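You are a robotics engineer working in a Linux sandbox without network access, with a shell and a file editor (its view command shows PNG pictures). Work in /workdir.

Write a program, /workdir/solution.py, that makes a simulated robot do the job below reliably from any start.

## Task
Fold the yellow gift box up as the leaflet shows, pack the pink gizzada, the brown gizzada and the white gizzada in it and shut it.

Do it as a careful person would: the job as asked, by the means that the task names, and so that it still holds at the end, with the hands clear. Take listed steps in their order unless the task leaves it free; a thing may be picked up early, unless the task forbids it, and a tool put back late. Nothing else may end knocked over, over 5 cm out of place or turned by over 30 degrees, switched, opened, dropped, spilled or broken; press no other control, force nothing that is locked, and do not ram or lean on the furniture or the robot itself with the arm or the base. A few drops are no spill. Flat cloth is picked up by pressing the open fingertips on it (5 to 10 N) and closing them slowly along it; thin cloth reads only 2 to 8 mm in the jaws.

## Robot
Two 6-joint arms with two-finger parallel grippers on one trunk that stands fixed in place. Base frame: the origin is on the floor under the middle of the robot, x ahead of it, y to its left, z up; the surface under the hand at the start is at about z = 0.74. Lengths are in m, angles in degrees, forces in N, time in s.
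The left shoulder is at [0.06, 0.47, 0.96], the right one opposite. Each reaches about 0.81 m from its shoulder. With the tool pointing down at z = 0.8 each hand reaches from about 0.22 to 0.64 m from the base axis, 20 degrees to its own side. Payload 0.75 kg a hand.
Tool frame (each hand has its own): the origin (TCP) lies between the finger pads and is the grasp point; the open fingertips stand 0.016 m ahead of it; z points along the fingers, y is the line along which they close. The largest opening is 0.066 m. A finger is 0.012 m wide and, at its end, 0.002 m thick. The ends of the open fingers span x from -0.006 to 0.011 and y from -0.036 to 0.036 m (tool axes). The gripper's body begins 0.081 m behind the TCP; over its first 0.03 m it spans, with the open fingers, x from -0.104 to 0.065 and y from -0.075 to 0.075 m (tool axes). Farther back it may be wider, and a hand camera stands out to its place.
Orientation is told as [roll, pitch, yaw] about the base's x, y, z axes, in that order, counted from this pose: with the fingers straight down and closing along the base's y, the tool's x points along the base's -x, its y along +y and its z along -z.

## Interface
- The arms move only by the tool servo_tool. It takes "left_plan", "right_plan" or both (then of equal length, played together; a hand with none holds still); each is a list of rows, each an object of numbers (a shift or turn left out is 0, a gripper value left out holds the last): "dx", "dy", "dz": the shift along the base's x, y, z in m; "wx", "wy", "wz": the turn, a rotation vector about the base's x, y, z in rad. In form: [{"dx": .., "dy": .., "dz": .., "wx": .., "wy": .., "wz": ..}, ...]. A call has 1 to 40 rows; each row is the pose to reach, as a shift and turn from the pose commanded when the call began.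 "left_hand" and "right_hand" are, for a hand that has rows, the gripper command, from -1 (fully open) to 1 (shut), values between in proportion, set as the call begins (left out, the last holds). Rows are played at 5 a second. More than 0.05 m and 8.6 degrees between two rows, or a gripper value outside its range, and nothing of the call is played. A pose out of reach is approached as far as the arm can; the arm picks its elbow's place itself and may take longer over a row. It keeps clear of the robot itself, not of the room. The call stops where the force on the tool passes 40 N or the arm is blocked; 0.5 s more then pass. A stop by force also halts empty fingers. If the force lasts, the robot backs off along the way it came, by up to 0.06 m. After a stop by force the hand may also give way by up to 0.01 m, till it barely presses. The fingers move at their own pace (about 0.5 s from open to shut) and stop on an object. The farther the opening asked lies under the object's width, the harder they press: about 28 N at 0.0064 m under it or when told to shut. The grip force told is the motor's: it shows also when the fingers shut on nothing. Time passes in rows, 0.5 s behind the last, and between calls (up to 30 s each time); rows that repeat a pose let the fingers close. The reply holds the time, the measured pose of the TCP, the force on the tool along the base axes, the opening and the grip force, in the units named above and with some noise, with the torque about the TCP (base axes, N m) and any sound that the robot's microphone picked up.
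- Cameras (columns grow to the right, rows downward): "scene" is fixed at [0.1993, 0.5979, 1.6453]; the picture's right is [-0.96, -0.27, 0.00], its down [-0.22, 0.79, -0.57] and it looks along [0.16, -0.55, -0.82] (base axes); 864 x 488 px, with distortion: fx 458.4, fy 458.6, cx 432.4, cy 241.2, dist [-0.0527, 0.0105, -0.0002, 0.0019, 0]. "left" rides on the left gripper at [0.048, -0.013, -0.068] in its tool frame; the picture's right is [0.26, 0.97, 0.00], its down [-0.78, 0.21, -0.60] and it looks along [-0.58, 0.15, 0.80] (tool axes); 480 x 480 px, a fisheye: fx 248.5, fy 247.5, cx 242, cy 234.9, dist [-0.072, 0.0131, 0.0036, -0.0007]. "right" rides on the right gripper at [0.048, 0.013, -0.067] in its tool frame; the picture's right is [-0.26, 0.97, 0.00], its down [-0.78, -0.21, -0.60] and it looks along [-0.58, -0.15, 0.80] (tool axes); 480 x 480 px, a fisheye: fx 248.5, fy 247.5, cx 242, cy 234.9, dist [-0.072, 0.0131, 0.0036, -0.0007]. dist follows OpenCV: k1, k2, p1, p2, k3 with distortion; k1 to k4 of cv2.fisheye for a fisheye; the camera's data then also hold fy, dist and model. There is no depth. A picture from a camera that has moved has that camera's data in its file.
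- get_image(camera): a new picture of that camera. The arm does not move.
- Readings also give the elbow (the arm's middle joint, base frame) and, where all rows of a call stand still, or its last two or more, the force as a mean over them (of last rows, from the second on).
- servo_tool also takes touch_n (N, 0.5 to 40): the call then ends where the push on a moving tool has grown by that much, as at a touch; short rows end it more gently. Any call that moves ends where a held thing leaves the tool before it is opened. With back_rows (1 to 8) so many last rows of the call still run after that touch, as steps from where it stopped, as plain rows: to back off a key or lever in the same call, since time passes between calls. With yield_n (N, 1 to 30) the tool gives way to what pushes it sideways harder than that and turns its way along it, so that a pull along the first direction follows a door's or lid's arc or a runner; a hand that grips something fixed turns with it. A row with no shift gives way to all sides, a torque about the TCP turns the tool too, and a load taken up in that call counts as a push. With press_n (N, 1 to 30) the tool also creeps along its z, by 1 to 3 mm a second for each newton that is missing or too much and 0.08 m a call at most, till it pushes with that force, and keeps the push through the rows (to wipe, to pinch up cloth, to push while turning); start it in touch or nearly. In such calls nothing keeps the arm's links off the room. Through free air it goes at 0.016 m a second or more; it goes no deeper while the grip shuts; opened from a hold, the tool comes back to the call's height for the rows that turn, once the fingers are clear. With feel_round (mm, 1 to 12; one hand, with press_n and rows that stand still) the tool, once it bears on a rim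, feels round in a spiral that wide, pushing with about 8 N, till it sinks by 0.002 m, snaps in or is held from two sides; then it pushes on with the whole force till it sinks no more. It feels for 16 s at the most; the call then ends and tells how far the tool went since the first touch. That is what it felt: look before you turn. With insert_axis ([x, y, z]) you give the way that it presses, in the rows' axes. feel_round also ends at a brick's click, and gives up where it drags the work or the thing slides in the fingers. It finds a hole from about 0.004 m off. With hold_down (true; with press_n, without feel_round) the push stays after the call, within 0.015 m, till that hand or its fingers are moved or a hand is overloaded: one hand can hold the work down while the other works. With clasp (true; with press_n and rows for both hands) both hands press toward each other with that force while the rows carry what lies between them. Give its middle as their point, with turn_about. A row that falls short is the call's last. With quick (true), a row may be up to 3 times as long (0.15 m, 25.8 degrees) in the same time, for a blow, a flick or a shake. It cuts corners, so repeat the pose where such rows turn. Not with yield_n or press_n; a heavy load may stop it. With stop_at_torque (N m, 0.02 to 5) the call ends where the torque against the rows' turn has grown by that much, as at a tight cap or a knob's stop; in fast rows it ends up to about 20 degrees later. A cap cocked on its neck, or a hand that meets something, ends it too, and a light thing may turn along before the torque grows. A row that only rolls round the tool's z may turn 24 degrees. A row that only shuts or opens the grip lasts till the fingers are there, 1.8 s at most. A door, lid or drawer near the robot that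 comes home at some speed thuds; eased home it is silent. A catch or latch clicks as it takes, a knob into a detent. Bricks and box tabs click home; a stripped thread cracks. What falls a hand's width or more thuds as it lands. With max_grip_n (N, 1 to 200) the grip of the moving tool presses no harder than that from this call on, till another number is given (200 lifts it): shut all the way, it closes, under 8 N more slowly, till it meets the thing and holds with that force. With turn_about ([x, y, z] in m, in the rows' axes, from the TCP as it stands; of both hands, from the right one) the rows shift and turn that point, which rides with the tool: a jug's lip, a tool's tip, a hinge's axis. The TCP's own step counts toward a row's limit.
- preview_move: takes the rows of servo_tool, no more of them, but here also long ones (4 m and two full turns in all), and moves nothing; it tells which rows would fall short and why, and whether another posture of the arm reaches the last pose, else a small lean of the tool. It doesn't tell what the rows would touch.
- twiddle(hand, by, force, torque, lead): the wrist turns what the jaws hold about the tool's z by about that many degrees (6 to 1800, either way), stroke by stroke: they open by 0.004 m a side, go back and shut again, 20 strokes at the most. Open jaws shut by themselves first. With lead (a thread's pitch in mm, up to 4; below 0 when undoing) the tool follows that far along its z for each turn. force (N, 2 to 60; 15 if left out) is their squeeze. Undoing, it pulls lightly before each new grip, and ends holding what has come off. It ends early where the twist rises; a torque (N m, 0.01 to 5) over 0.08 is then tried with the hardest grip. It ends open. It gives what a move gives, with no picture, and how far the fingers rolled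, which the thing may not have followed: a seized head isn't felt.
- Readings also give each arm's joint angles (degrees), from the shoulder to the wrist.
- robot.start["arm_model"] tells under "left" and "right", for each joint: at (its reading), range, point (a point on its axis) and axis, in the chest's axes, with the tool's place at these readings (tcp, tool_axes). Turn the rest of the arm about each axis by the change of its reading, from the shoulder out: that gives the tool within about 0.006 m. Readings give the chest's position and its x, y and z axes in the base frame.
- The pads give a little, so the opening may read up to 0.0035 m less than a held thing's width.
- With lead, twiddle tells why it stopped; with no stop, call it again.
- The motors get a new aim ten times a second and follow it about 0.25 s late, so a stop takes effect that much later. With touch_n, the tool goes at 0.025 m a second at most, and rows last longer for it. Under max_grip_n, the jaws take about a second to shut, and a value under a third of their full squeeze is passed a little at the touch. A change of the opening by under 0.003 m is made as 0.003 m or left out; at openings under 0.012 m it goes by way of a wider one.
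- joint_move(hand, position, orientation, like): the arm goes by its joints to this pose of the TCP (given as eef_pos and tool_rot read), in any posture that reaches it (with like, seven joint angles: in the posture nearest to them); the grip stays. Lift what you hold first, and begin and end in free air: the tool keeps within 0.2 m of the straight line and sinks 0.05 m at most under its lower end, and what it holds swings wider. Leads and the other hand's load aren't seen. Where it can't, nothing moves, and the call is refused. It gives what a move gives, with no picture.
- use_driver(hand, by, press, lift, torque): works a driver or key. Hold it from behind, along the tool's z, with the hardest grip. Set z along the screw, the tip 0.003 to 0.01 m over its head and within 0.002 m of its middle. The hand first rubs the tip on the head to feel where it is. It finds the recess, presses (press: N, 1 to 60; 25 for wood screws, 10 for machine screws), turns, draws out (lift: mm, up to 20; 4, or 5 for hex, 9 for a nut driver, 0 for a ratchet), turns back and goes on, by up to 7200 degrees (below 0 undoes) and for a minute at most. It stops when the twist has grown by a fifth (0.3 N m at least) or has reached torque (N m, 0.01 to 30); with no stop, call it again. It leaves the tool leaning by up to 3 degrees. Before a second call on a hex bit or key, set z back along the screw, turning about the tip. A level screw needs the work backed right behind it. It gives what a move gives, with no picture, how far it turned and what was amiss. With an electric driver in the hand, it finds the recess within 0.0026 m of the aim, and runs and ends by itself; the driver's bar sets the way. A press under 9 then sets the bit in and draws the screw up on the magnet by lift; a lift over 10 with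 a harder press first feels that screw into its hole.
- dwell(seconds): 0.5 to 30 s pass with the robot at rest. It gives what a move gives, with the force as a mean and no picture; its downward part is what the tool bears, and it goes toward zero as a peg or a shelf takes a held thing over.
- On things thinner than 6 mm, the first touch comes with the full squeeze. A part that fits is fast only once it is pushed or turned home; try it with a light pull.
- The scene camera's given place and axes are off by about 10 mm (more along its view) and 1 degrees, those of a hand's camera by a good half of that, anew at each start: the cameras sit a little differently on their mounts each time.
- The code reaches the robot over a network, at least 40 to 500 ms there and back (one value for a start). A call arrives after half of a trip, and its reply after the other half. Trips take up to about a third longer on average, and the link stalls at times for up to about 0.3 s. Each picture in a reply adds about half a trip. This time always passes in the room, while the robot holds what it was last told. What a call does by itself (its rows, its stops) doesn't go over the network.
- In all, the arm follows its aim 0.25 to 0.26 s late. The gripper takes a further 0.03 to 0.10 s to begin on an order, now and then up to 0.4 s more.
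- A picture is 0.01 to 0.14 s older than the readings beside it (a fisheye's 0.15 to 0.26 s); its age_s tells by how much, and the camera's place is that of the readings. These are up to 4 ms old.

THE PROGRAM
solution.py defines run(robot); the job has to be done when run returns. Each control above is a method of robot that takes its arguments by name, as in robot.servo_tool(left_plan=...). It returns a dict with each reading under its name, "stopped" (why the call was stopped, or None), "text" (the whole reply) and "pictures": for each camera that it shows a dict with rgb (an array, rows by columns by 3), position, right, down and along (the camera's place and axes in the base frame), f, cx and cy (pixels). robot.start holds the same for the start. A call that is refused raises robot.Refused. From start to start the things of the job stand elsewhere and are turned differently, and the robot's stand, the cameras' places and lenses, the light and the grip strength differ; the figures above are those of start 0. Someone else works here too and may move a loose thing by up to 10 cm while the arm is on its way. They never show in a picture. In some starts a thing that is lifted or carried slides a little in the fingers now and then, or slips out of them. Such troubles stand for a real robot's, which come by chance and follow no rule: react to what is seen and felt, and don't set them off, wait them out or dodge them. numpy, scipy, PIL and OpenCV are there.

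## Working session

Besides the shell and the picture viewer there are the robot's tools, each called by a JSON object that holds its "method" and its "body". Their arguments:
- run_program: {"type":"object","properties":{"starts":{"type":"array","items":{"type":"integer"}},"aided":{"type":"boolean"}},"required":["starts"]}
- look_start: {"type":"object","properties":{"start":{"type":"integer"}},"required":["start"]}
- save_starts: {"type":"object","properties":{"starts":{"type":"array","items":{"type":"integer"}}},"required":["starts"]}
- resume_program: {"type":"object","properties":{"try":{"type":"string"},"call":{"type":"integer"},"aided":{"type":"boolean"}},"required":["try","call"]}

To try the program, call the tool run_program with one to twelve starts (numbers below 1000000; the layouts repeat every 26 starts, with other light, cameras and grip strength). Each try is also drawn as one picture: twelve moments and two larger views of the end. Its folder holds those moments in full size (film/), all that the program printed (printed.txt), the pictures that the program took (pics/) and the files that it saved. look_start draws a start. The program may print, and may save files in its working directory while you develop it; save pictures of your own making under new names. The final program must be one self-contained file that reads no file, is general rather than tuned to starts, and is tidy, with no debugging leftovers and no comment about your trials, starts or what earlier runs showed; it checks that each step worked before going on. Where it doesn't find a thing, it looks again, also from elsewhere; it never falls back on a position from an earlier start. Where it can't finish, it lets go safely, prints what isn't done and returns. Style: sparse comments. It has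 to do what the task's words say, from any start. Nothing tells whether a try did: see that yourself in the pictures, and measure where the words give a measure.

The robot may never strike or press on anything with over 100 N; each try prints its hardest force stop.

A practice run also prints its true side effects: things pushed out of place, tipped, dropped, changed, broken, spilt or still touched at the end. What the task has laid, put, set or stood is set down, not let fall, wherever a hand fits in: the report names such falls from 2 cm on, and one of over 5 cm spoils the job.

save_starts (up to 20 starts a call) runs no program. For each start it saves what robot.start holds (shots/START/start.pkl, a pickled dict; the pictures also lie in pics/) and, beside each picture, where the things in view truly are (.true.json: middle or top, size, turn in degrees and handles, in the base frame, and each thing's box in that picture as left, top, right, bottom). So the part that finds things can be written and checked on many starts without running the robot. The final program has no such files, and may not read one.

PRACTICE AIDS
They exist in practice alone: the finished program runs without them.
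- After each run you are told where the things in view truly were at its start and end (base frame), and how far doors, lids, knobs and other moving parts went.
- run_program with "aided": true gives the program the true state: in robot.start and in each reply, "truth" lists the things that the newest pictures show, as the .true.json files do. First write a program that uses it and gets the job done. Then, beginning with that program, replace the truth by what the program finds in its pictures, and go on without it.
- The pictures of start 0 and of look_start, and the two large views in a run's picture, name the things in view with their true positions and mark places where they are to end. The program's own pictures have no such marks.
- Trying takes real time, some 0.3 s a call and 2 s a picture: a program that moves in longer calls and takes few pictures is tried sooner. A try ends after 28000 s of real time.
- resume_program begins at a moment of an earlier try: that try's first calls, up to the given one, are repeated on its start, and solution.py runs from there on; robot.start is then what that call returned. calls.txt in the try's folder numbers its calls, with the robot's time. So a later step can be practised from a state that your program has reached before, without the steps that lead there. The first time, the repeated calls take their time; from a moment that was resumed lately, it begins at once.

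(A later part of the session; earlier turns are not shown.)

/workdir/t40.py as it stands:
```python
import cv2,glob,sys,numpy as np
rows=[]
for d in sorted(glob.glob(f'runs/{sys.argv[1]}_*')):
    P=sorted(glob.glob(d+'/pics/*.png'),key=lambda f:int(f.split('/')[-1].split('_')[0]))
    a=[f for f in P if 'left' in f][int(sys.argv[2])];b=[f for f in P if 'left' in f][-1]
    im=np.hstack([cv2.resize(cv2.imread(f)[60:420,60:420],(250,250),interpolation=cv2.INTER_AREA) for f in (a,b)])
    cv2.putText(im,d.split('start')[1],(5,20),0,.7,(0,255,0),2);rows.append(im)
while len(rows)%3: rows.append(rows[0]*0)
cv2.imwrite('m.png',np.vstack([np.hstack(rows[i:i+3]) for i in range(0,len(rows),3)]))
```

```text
truly, at the start (base frame, m): yellow gift box middle [0.358, -0.022, 0.741], turned -119.0 degrees; pink gizzada middle [0.406, 0.279, 0.749], turned 165.0 degrees; yellow gift box inside top [0.362, -0.024, 0.743], turned -119.0 degrees; brown gizzada middle [0.523, 0.225, 0.749], turned -115.0 degrees; white gizzada middle [0.294, -0.312, 0.749], turned 106.0 degrees; yellow gift box left inner wall middle [0.449, 0.14, 0.741], turned to 0.0 degrees (shut 90.0, open 0.0); yellow gift box left wall top middle [0.436, 0.117, 0.741], turned to 0.0 degrees (shut 90.0, open 0.0); yellow gift box left front ear middle [0.356, 0.125, 0.741], turned to -0.0 degrees (shut 90.0, open 0.0); yellow gift box left outer wall middle [0.423, 0.093, 0.741], turned to -0.0 degrees (shut 90.0, open 0.0); yellow gift box right outer wall middle [0.294, -0.138, 0.741], turned to -0.0 degrees (shut 90.0, open 0.0); yellow gift box right back ear middle [0.361, -0.169, 0.741], turned to 0.0 degrees (shut 90.0, open 0.0); yellow gift box right wall top middle [0.28, -0.162, 0.741], turned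 to 0.0 degrees (shut 90.0, open 0.0); yellow gift box right inner wall middle [0.268, -0.185, 0.741], turned to 0.0 degrees (shut 90.0, open 0.0); yellow gift box left back ear middle [0.485, 0.053, 0.741], turned to 0.0 degrees (shut 90.0, open 0.0); yellow gift box right front ear middle [0.232, -0.097, 0.741], turned to -0.0 degrees (shut 90.0, open 0.0); yellow gift box back wall middle [0.424, -0.059, 0.741], turned to -0.0 degrees (shut 90.0, open 0.0)
truly, at the end (base frame, m): yellow gift box middle [0.396, 0.02, 0.741], turned -90.0 degrees; yellow gift box inside top [0.4, 0.02, 0.743], turned -90.0 degrees; yellow gift box left wall top middle [0.396, 0.125, 0.79], turned to 82.8 degrees (shut 90.0, open 0.0); yellow gift box right wall top middle [0.397, -0.085, 0.79], turned to 80.4 degrees (shut 90.0, open 0.0); yellow gift box left lid wing middle [0.396, 0.115, 0.77], turned to 96.6 degrees (shut 90.0, open 0.0); yellow gift box right lid wing middle [0.397, -0.075, 0.77], turned to 96.5 degrees (shut 90.0, open 0.0); yellow gift box left inner wall middle [0.396, 0.122, 0.767], turned to 96.3 degrees (shut 90.0, open 0.0); yellow gift box left outer wall middle [0.396, 0.129, 0.766], turned to 89.4 degrees (shut 90.0, open 0.0); yellow gift box right inner wall middle [0.397, -0.081, 0.767], turned to 98.6 degrees (shut 90.0, open 0.0); yellow gift box right outer wall middle [0.397, -0.088, 0.766], turned to 89.5 degrees (shut 90.0, open 0.0); yellow gift box lid middle [0.397, 0.02, 0.787], turned to 91.1 degrees (shut 90.0, open 0.0); yellow gift box back wall middle [0.447, 0.021, 0.766], turned to 91.6 degrees (shut 90.0, open 0.0); yellow gift box front wall middle [0.344, 0.02, 0.765], turned to 88.9 degrees (shut 90.0, open 0.0); gift box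 leaflet middle [0.758, 0.03, 0.873], turned -85.0 degrees
truly, parts that move: yellow gift box left inner wall turns from 90 (shut) to 0 (open) degrees: 0 at the start, 0 to 109 on the way, 96.3 at the end; yellow gift box left wall top turns from 90 (shut) to 0 (open) degrees: 0 at the start, 0 to 98 on the way, 82.8 at the end; yellow gift box left front ear turns from 90 (shut) to 0 (open) degrees: -0 at the start, -68.9 to 172 on the way, 89.4 at the end; yellow gift box left outer wall turns from 90 (shut) to 0 (open) degrees: -0 at the start, -0 to 90.8 on the way, 89.4 at the end; yellow gift box right outer wall turns from 90 (shut) to 0 (open) degrees: -0 at the start, -2 to 90.7 on the way, 89.5 at the end; yellow gift box right back ear turns from 90 (shut) to 0 (open) degrees: 0 at the start, -25.6 to 172 on the way, 89.5 at the end; yellow gift box right wall top turns from 90 (shut) to 0 (open) degrees: 0 at the start, 0 to 99 on the way, 80.4 at the end; yellow gift box right inner wall turns from 90 (shut) to 0 (open) degrees: 0 at the start, 0 to 110.9 on the way, 98.6 at the end
The box is folded, packed and shut.

start 136: the program ran to its end; ended at 986 s after 550 calls; force stops 0; side effects: none; picture: runs/100_start136/film.png
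truly, at the start (base frame, m): yellow gift box middle [0.395, -0.13, 0.741], turned -45.0 degrees; pink gizzada middle [0.292, 0.211, 0.749], turned 76.0 degrees; yellow gift box inside top [0.398, -0.127, 0.743], turned -45.0 degrees; brown gizzada middle [0.357, 0.322, 0.749], turned 76.0 degrees; white gizzada middle [0.425, -0.347, 0.749], turned -70.0 degrees; yellow gift box right front ear middle [0.433, -0.272, 0.741], turned to -0.0 degrees (shut 90.0, open 0.0); yellow gift box right outer wall middle [0.489, -0.223, 0.741], turned to -0.0 degrees (shut 90.0, open 0.0); yellow gift box right wall top middle [0.509, -0.242, 0.741], turned to 0.0 degrees (shut 90.0, open 0.0); yellow gift box right inner wall middle [0.528, -0.261, 0.741], turned to 0.0 degrees (shut 90.0, open 0.0); yellow gift box front wall middle [0.342, -0.184, 0.741], turned to 0.0 degrees (shut 90.0, open 0.0); yellow gift box right back ear middle [0.538, -0.167, 0.741], turned to 0.0 degrees (shut 90.0, open 0.0); yellow gift box back wall middle [0.448, -0.076, 0.741], turned to -0.0 degrees (shut 90.0, open 0.0); yellow gift box left lid wing middle [0.42, 0.057, 0.741], turned to 0.0 degrees (shut 90.0, open 0.0); yellow gift box left back ear middle [0.357, 0.012, 0.741], turned to 0.0 degrees (shut 90.0, open 0.0); yellow gift box left inner wall middle [0.263, 0.001, 0.741], turned to 0.0 degrees (shut 90.0, open 0.0); yellow gift box right lid wing middle [0.582, -0.103, 0.741], turned to 0.0 degrees (shut 90.0, open 0.0)
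truly, at the end (base frame, m): yellow gift box right wall top middle [0.399, -0.093, 0.79], turned to 82.0 degrees (shut 90.0, open 0.0); yellow gift box left wall top middle [0.399, 0.118, 0.79], turned to 79.6 degrees (shut 90.0, open 0.0); yellow gift box right lid wing middle [0.399, -0.082, 0.77], turned to 97.2 degrees (shut 90.0, open 0.0); yellow gift box left lid wing middle [0.399, 0.108, 0.77], turned to 97.2 degrees (shut 90.0, open 0.0); yellow gift box right inner wall middle [0.399, -0.089, 0.767], turned to 97.0 degrees (shut 90.0, open 0.0); yellow gift box right outer wall middle [0.399, -0.096, 0.766], turned to 89.5 degrees (shut 90.0, open 0.0); yellow gift box left inner wall middle [0.399, 0.114, 0.768], turned to 99.4 degrees (shut 90.0, open 0.0); yellow gift box left outer wall middle [0.399, 0.121, 0.766], turned to 89.5 degrees (shut 90.0, open 0.0); yellow gift box lid middle [0.399, 0.013, 0.787], turned to 91.1 degrees (shut 90.0, open 0.0); yellow gift box back wall middle [0.45, 0.013, 0.766], turned to 91.6 degrees (shut 90.0, open 0.0); yellow gift box tuck flap middle [0.35, 0.012, 0.764], turned to 88.4 degrees (shut 90.0, open 0.0); yellow gift box front wall middle [0.347, 0.013, 0.765], turned to 88.9 degrees (shut 90.0, open 0.0); gift box leaflet middle [0.834, -0.03, 0.873], turned -90.0 degrees
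truly, parts that move: yellow gift box right front ear turns from 90 (shut) to 0 (open) degrees: -0 at the start, -70 to 172 on the way, 89.4 at the end; yellow gift box right outer wall turns from 90 (shut) to 0 (open) degrees: -0 at the start, -2.7 to 90.8 on the way, 89.5 at the end; yellow gift box right wall top turns from 90 (shut) to 0 (open) degrees: 0 at the start, 0 to 98.9 on the way, 82 at the end; yellow gift box right inner wall turns from 90 (shut) to 0 (open) degrees: 0 at the start, 0 to 106.8 on the way, 97 at the end; yellow gift box front wall turns from 90 (shut) to 0 (open) degrees: 0 at the start, 0 to 158.2 on the way, 88.9 at the end; yellow gift box right back ear turns from 90 (shut) to 0 (open) degrees: 0 at the start, -48.9 to 172 on the way, 89.4 at the end; yellow gift box back wall turns from 90 (shut) to 0 (open) degrees: -0 at the start, -0 to 153.4 on the way, 91.6 at the end; yellow gift box left lid wing turns from 90 (shut) to 0 (open) degrees: 0 at the start, 0 to 172 on the way, 97.2 at the end
While trying to set the pink gizzada aside: the pink gizzada is no longer where it was.
The box is folded, packed and shut.

start 140: the program ran to its end; ended at 904 s after 537 calls; force stops 0; side effects: none; picture: runs/100_start140/film.png
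truly, at the start (base frame, m): yellow gift box middle [0.408, -0.062, 0.741], turned -15.0 degrees; pink gizzada middle [0.297, 0.216, 0.749], turned -22.0 degrees; yellow gift box inside top [0.409, -0.058, 0.743], turned -15.0 degrees; brown gizzada middle [0.457, 0.236, 0.749], turned 16.0 degrees; white gizzada middle [0.403, -0.35, 0.749], turned -44.0 degrees; yellow gift box left lid wing middle [0.337, 0.113, 0.741], turned to 0.0 degrees (shut 90.0, open 0.0); yellow gift box left back ear middle [0.305, 0.042, 0.741], turned to 0.0 degrees (shut 90.0, open 0.0); yellow gift box lid middle [0.447, 0.082, 0.741], turned to -0.0 degrees (shut 90.0, open 0.0); yellow gift box back wall middle [0.428, 0.011, 0.741], turned to -0.0 degrees (shut 90.0, open 0.0); yellow gift box tuck flap middle [0.465, 0.15, 0.741], turned to 0.0 degrees (shut 90.0, open 0.0); yellow gift box left outer wall middle [0.28, -0.028, 0.741], turned to -0.0 degrees (shut 90.0, open 0.0); yellow gift box left wall top middle [0.254, -0.021, 0.741], turned to -0.0 degrees (shut 90.0, open 0.0); yellow gift box left inner wall middle [0.228, -0.015, 0.741], turned to -0.0 degrees (shut 90.0, open 0.0); yellow gift box left front ear middle [0.267, -0.101, 0.741], turned to -0.0 degrees (shut 90.0, open 0.0); yellow gift box front wall middle [0.389, -0.135, 0.741], turned to 0.0 degrees (shut 90.0, open 0.0); yellow gift box right lid wing middle [0.557, 0.054, 0.741], turned to 0.0 degrees (shut 90.0, open 0.0)
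truly, at the end (base frame, m): yellow gift box left wall top middle [0.393, 0.123, 0.79], turned to 79.7 degrees (shut 90.0, open 0.0); yellow gift box right wall top middle [0.391, -0.088, 0.79], turned to 79.7 degrees (shut 90.0, open 0.0); yellow gift box left lid wing middle [0.393, 0.113, 0.77], turned to 96.3 degrees (shut 90.0, open 0.0); yellow gift box right lid wing middle [0.391, -0.078, 0.77], turned to 96.1 degrees (shut 90.0, open 0.0); yellow gift box left inner wall middle [0.393, 0.119, 0.767], turned to 99.3 degrees (shut 90.0, open 0.0); yellow gift box left outer wall middle [0.393, 0.126, 0.766], turned to 89.5 degrees (shut 90.0, open 0.0); yellow gift box right inner wall middle [0.391, -0.084, 0.767], turned to 99.3 degrees (shut 90.0, open 0.0); yellow gift box right outer wall middle [0.391, -0.091, 0.766], turned to 89.5 degrees (shut 90.0, open 0.0); yellow gift box lid middle [0.392, 0.018, 0.787], turned to 91.1 degrees (shut 90.0, open 0.0); yellow gift box back wall middle [0.443, 0.017, 0.766], turned to 91.6 degrees (shut 90.0, open 0.0); yellow gift box front wall middle [0.34, 0.018, 0.765], turned to 88.9 degrees (shut 90.0, open 0.0); yellow gift box tuck flap middle [0.343, 0.018, 0.764], turned to 88.4 degrees (shut 90.0, open 0.0); gift box leaflet middle [0.761, -0.067, 0.873], turned -105.0 degrees
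truly, parts that move: yellow gift box left lid wing turns from 90 (shut) to 0 (open) degrees: 0 at the start, 0 to 172 on the way, 96.3 at the end; yellow gift box left back ear turns from 90 (shut) to 0 (open) degrees: 0 at the start, -63.6 to 172 on the way, 89.5 at the end; yellow gift box lid turns from 90 (shut) to 0 (open) degrees: -0 at the start, -10.9 to 91.1 on the way, 91.1 at the end; yellow gift box back wall turns from 90 (shut) to 0 (open) degrees: -0 at the start, -0 to 157.8 on the way, 91.6 at the end; yellow gift box tuck flap turns from 90 (shut) to 0 (open) degrees: 0 at the start, -1.1 to 141.4 on the way, 88.4 at the end; yellow gift box left outer wall turns from 90 (shut) to 0 (open) degrees: -0 at the start, -0 to 90.7 on the way, 89.5 at the end; yellow gift box left wall top turns from 90 (shut) to 0 (open) degrees: -0 at the start, -0 to 99.2 on the way, 79.7 at the end; yellow gift box left inner wall turns from 90 (shut) to 0 (open) degrees: -0 at the start, -0 to 106 on the way, 99.3 at the end
While trying to pack the white gizzada: the white gizzada is no longer where it was.
The box is folded, packed and shut.

start 142: the program ran to its end; ended at 1033 s after 570 calls; force stops 0; side effects: none; picture: runs/100_start142/film.png
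truly, at the start (base frame, m): yellow gift box middle [0.445, 0.056, 0.741], turned 93.0 degrees; pink gizzada middle [0.34, 0.317, 0.749], turned 93.0 degrees; yellow gift box inside top [0.441, 0.055, 0.743], turned 93.0 degrees; brown gizzada middle [0.634, 0.149, 0.749], turned -64.0 degrees; white gizzada middle [0.48, -0.264, 0.749], turned -46.0 degrees; yellow gift box left back ear middle [0.378, -0.075, 0.741], turned to 0.0 degrees (shut 90.0, open 0.0); yellow gift box left lid wing middle [0.301, -0.067, 0.741], turned to 0.0 degrees (shut 90.0, open 0.0); yellow gift box left outer wall middle [0.452, -0.077, 0.741], turned to -0.0 degrees (shut 90.0, open 0.0); yellow gift box left wall top middle [0.454, -0.104, 0.741], turned to 0.0 degrees (shut 90.0, open 0.0); yellow gift box left inner wall middle [0.455, -0.131, 0.741], turned to 0.0 degrees (shut 90.0, open 0.0); yellow gift box back wall middle [0.369, 0.051, 0.741], turned to -0.0 degrees (shut 90.0, open 0.0); yellow gift box lid middle [0.296, 0.047, 0.741], turned to -0.0 degrees (shut 90.0, open 0.0); yellow gift box right back ear middle [0.364, 0.178, 0.741], turned to 0.0 degrees (shut 90.0, open 0.0); yellow gift box right outer wall middle [0.437, 0.188, 0.741], turned to -0.0 degrees (shut 90.0, open 0.0); yellow gift box right wall top middle [0.436, 0.215, 0.741], turned to 0.0 degrees (shut 90.0, open 0.0); yellow gift box right inner wall middle [0.434, 0.242, 0.741], turned to 0.0 degrees (shut 90.0, open 0.0)
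truly, at the end (base frame, m): yellow gift box left wall top middle [0.4, 0.121, 0.79], turned to 80.2 degrees (shut 90.0, open 0.0); yellow gift box right wall top middle [0.403, -0.089, 0.79], turned to 84.2 degrees (shut 90.0, open 0.0); yellow gift box left lid wing middle [0.4, 0.111, 0.77], turned to 97.4 degrees (shut 90.0, open 0.0); yellow gift box left inner wall middle [0.4, 0.117, 0.767], turned to 98.8 degrees (shut 90.0, open 0.0); yellow gift box left outer wall middle [0.4, 0.124, 0.766], turned to 89.5 degrees (shut 90.0, open 0.0); yellow gift box right lid wing middle [0.403, -0.079, 0.77], turned to 97.2 degrees (shut 90.0, open 0.0); yellow gift box right outer wall middle [0.403, -0.093, 0.766], turned to 89.4 degrees (shut 90.0, open 0.0); yellow gift box right inner wall middle [0.403, -0.086, 0.767], turned to 94.9 degrees (shut 90.0, open 0.0); yellow gift box lid middle [0.402, 0.016, 0.787], turned to 91.1 degrees (shut 90.0, open 0.0); yellow gift box back wall middle [0.452, 0.017, 0.766], turned to 91.6 degrees (shut 90.0, open 0.0); yellow gift box front wall middle [0.35, 0.015, 0.765], turned to 88.9 degrees (shut 90.0, open 0.0); yellow gift box tuck flap middle [0.353, 0.015, 0.764], turned to 88.4 degrees (shut 90.0, open 0.0)
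truly, parts that move: yellow gift box left back ear turns from 90 (shut) to 0 (open) degrees: 0 at the start, -56.1 to 172 on the way, 89.5 at the end; yellow gift box left lid wing turns from 90 (shut) to 0 (open) degrees: 0 at the start, 0 to 172 on the way, 97.4 at the end; yellow gift box left outer wall turns from 90 (shut) to 0 (open) degrees: -0 at the start, -0 to 90.8 on the way, 89.5 at the end; yellow gift box left wall top turns from 90 (shut) to 0 (open) degrees: 0 at the start, 0 to 99 on the way, 80.2 at the end; yellow gift box left inner wall turns from 90 (shut) to 0 (open) degrees: 0 at the start, 0 to 107.4 on the way, 98.8 at the end; yellow gift box back wall turns from 90 (shut) to 0 (open) degrees: -0 at the start, -0 to 155.5 on the way, 91.6 at the end; yellow gift box lid turns from 90 (shut) to 0 (open) degrees: -0 at the start, -8.6 to 91.1 on the way, 91.1 at the end; yellow gift box right back ear turns from 90 (shut) to 0 (open) degrees: 0 at the start, -56.1 to 172 on the way, 89.7 at the end
The box is folded, packed and shut.
```

```bash
cd /workdir && python3 t40.py 100 -4 && cp m.png m100.png && python3 - <<'E'
import cv2,glob,numpy as np
d='runs/100_start122'
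P=sorted(glob.glob(d+'/pics/*_left.png'),key=lambda f:int(f.split('/')[-1].split('_')[0]))[-20:-8]
ims=[]
for f in P:
    i=cv2.resize(cv2.imread(f),(250,250),interpolation=cv2.INTER_AREA);cv2.putText(i,f.split('/')[-1][:-4],(5,18),0,.55,(0,255,0),2);ims.append(i)
cv2.imwrite('m122.png',np.vstack([np.hstack(ims[:6]),np.hstack(ims[6:])]))
E
cmp solution.py runs/100_start142/solution.py && cmp solution.py runs/099_start104/solution.py && echo identical; grep -n "^import\|^from" solution.py; echo ---; grep -nE "open\(|pickle|imread|imwrite|truth|np\.load|np\.save|sleep" solution.py; echo ---; grep -n "print(" solution.py; echo ---; grep -n "#" solution.py; awk '{ if (length>m) m=length } END {print NR" lines, longest "m}' solution.py
```

```text
identical
2:from collections import Counter, namedtuple
3:from contextlib import suppress
5:import cv2
6:import numpy as np
7:from scipy.spatial import cKDTree
8:from scipy.spatial.transform import Rotation
---
---
1545:            print(f'While trying to {self.task}: {trouble}.')
1566:        print('The box is folded, packed and shut.')
1569:        print(f'Not done: could not {job.task} ({trouble}), so the box is not folded, packed and shut.')
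---
24:# ---------------------------------------------------------------- geometry (mm, degrees, N)
61:# ---------------------------------------------------------------- arms
72:# a pose of the fingertips, with the force and moment that they are to exert there
305:# ---------------------------------------------------------------- the box (x along it, y toward the lid)
315:# F, B, L, T: front wall, back wall, lid and tuck flap. On either side (l, r): fe and be, the walls' ears; w, the lid's wing;
316:# o, t, i: the side strip's outer wall, top and inner wall.
317:# panel: (the panel that carries it, a point of its crease, the crease's axis and sense, outline on the flat blank)
394:# ---------------------------------------------------------------- pictures
638:# ---------------------------------------------------------------- the table and what else is on it
742:# ---------------------------------------------------------------- looking
745:# facing, tilt, lean and the camera's distance
749:# the fingertips' place to the side and ahead, facing and lean
874:# ---------------------------------------------------------------- folding
876:# a fingertip's way round a flap's crease: outward from it, and into the box
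1264:# ---------------------------------------------------------------- shifting the blank and the gizzadas
1453:# ---------------------------------------------------------------- the job
1569 lines, longest 135
```

View /workdir/m100.png

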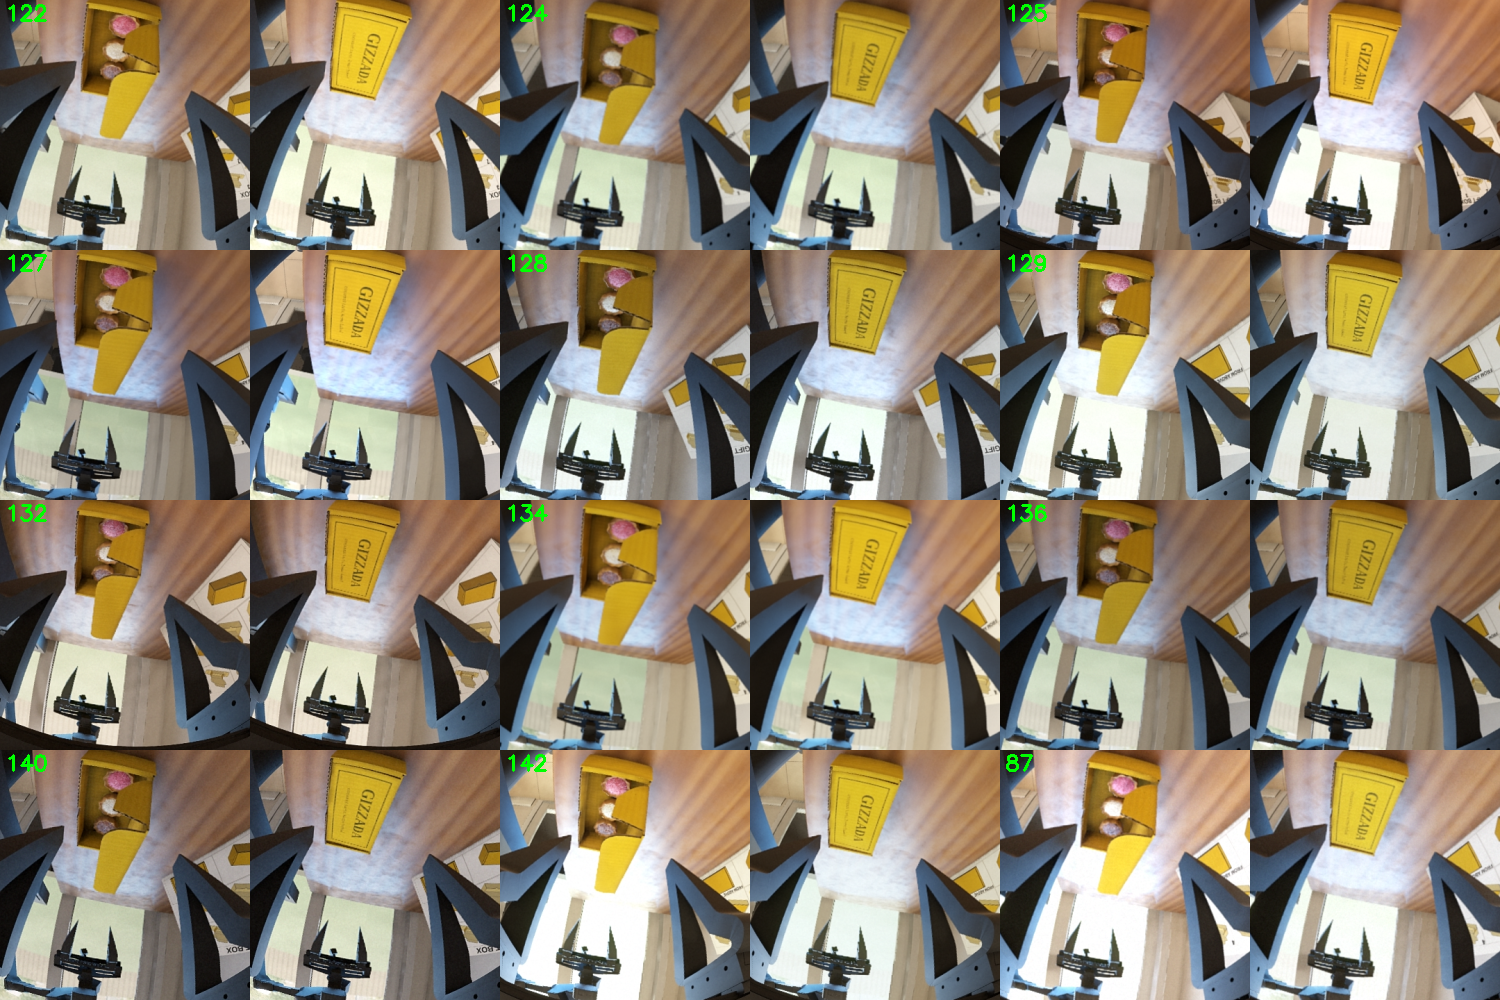

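View /workdir/m122.png

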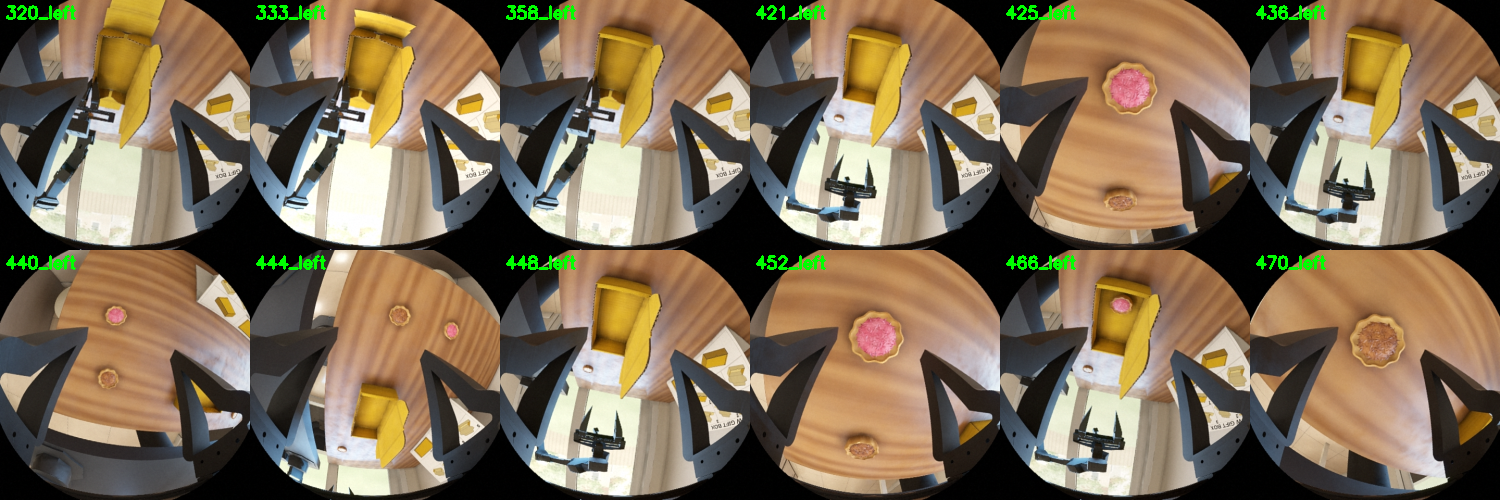

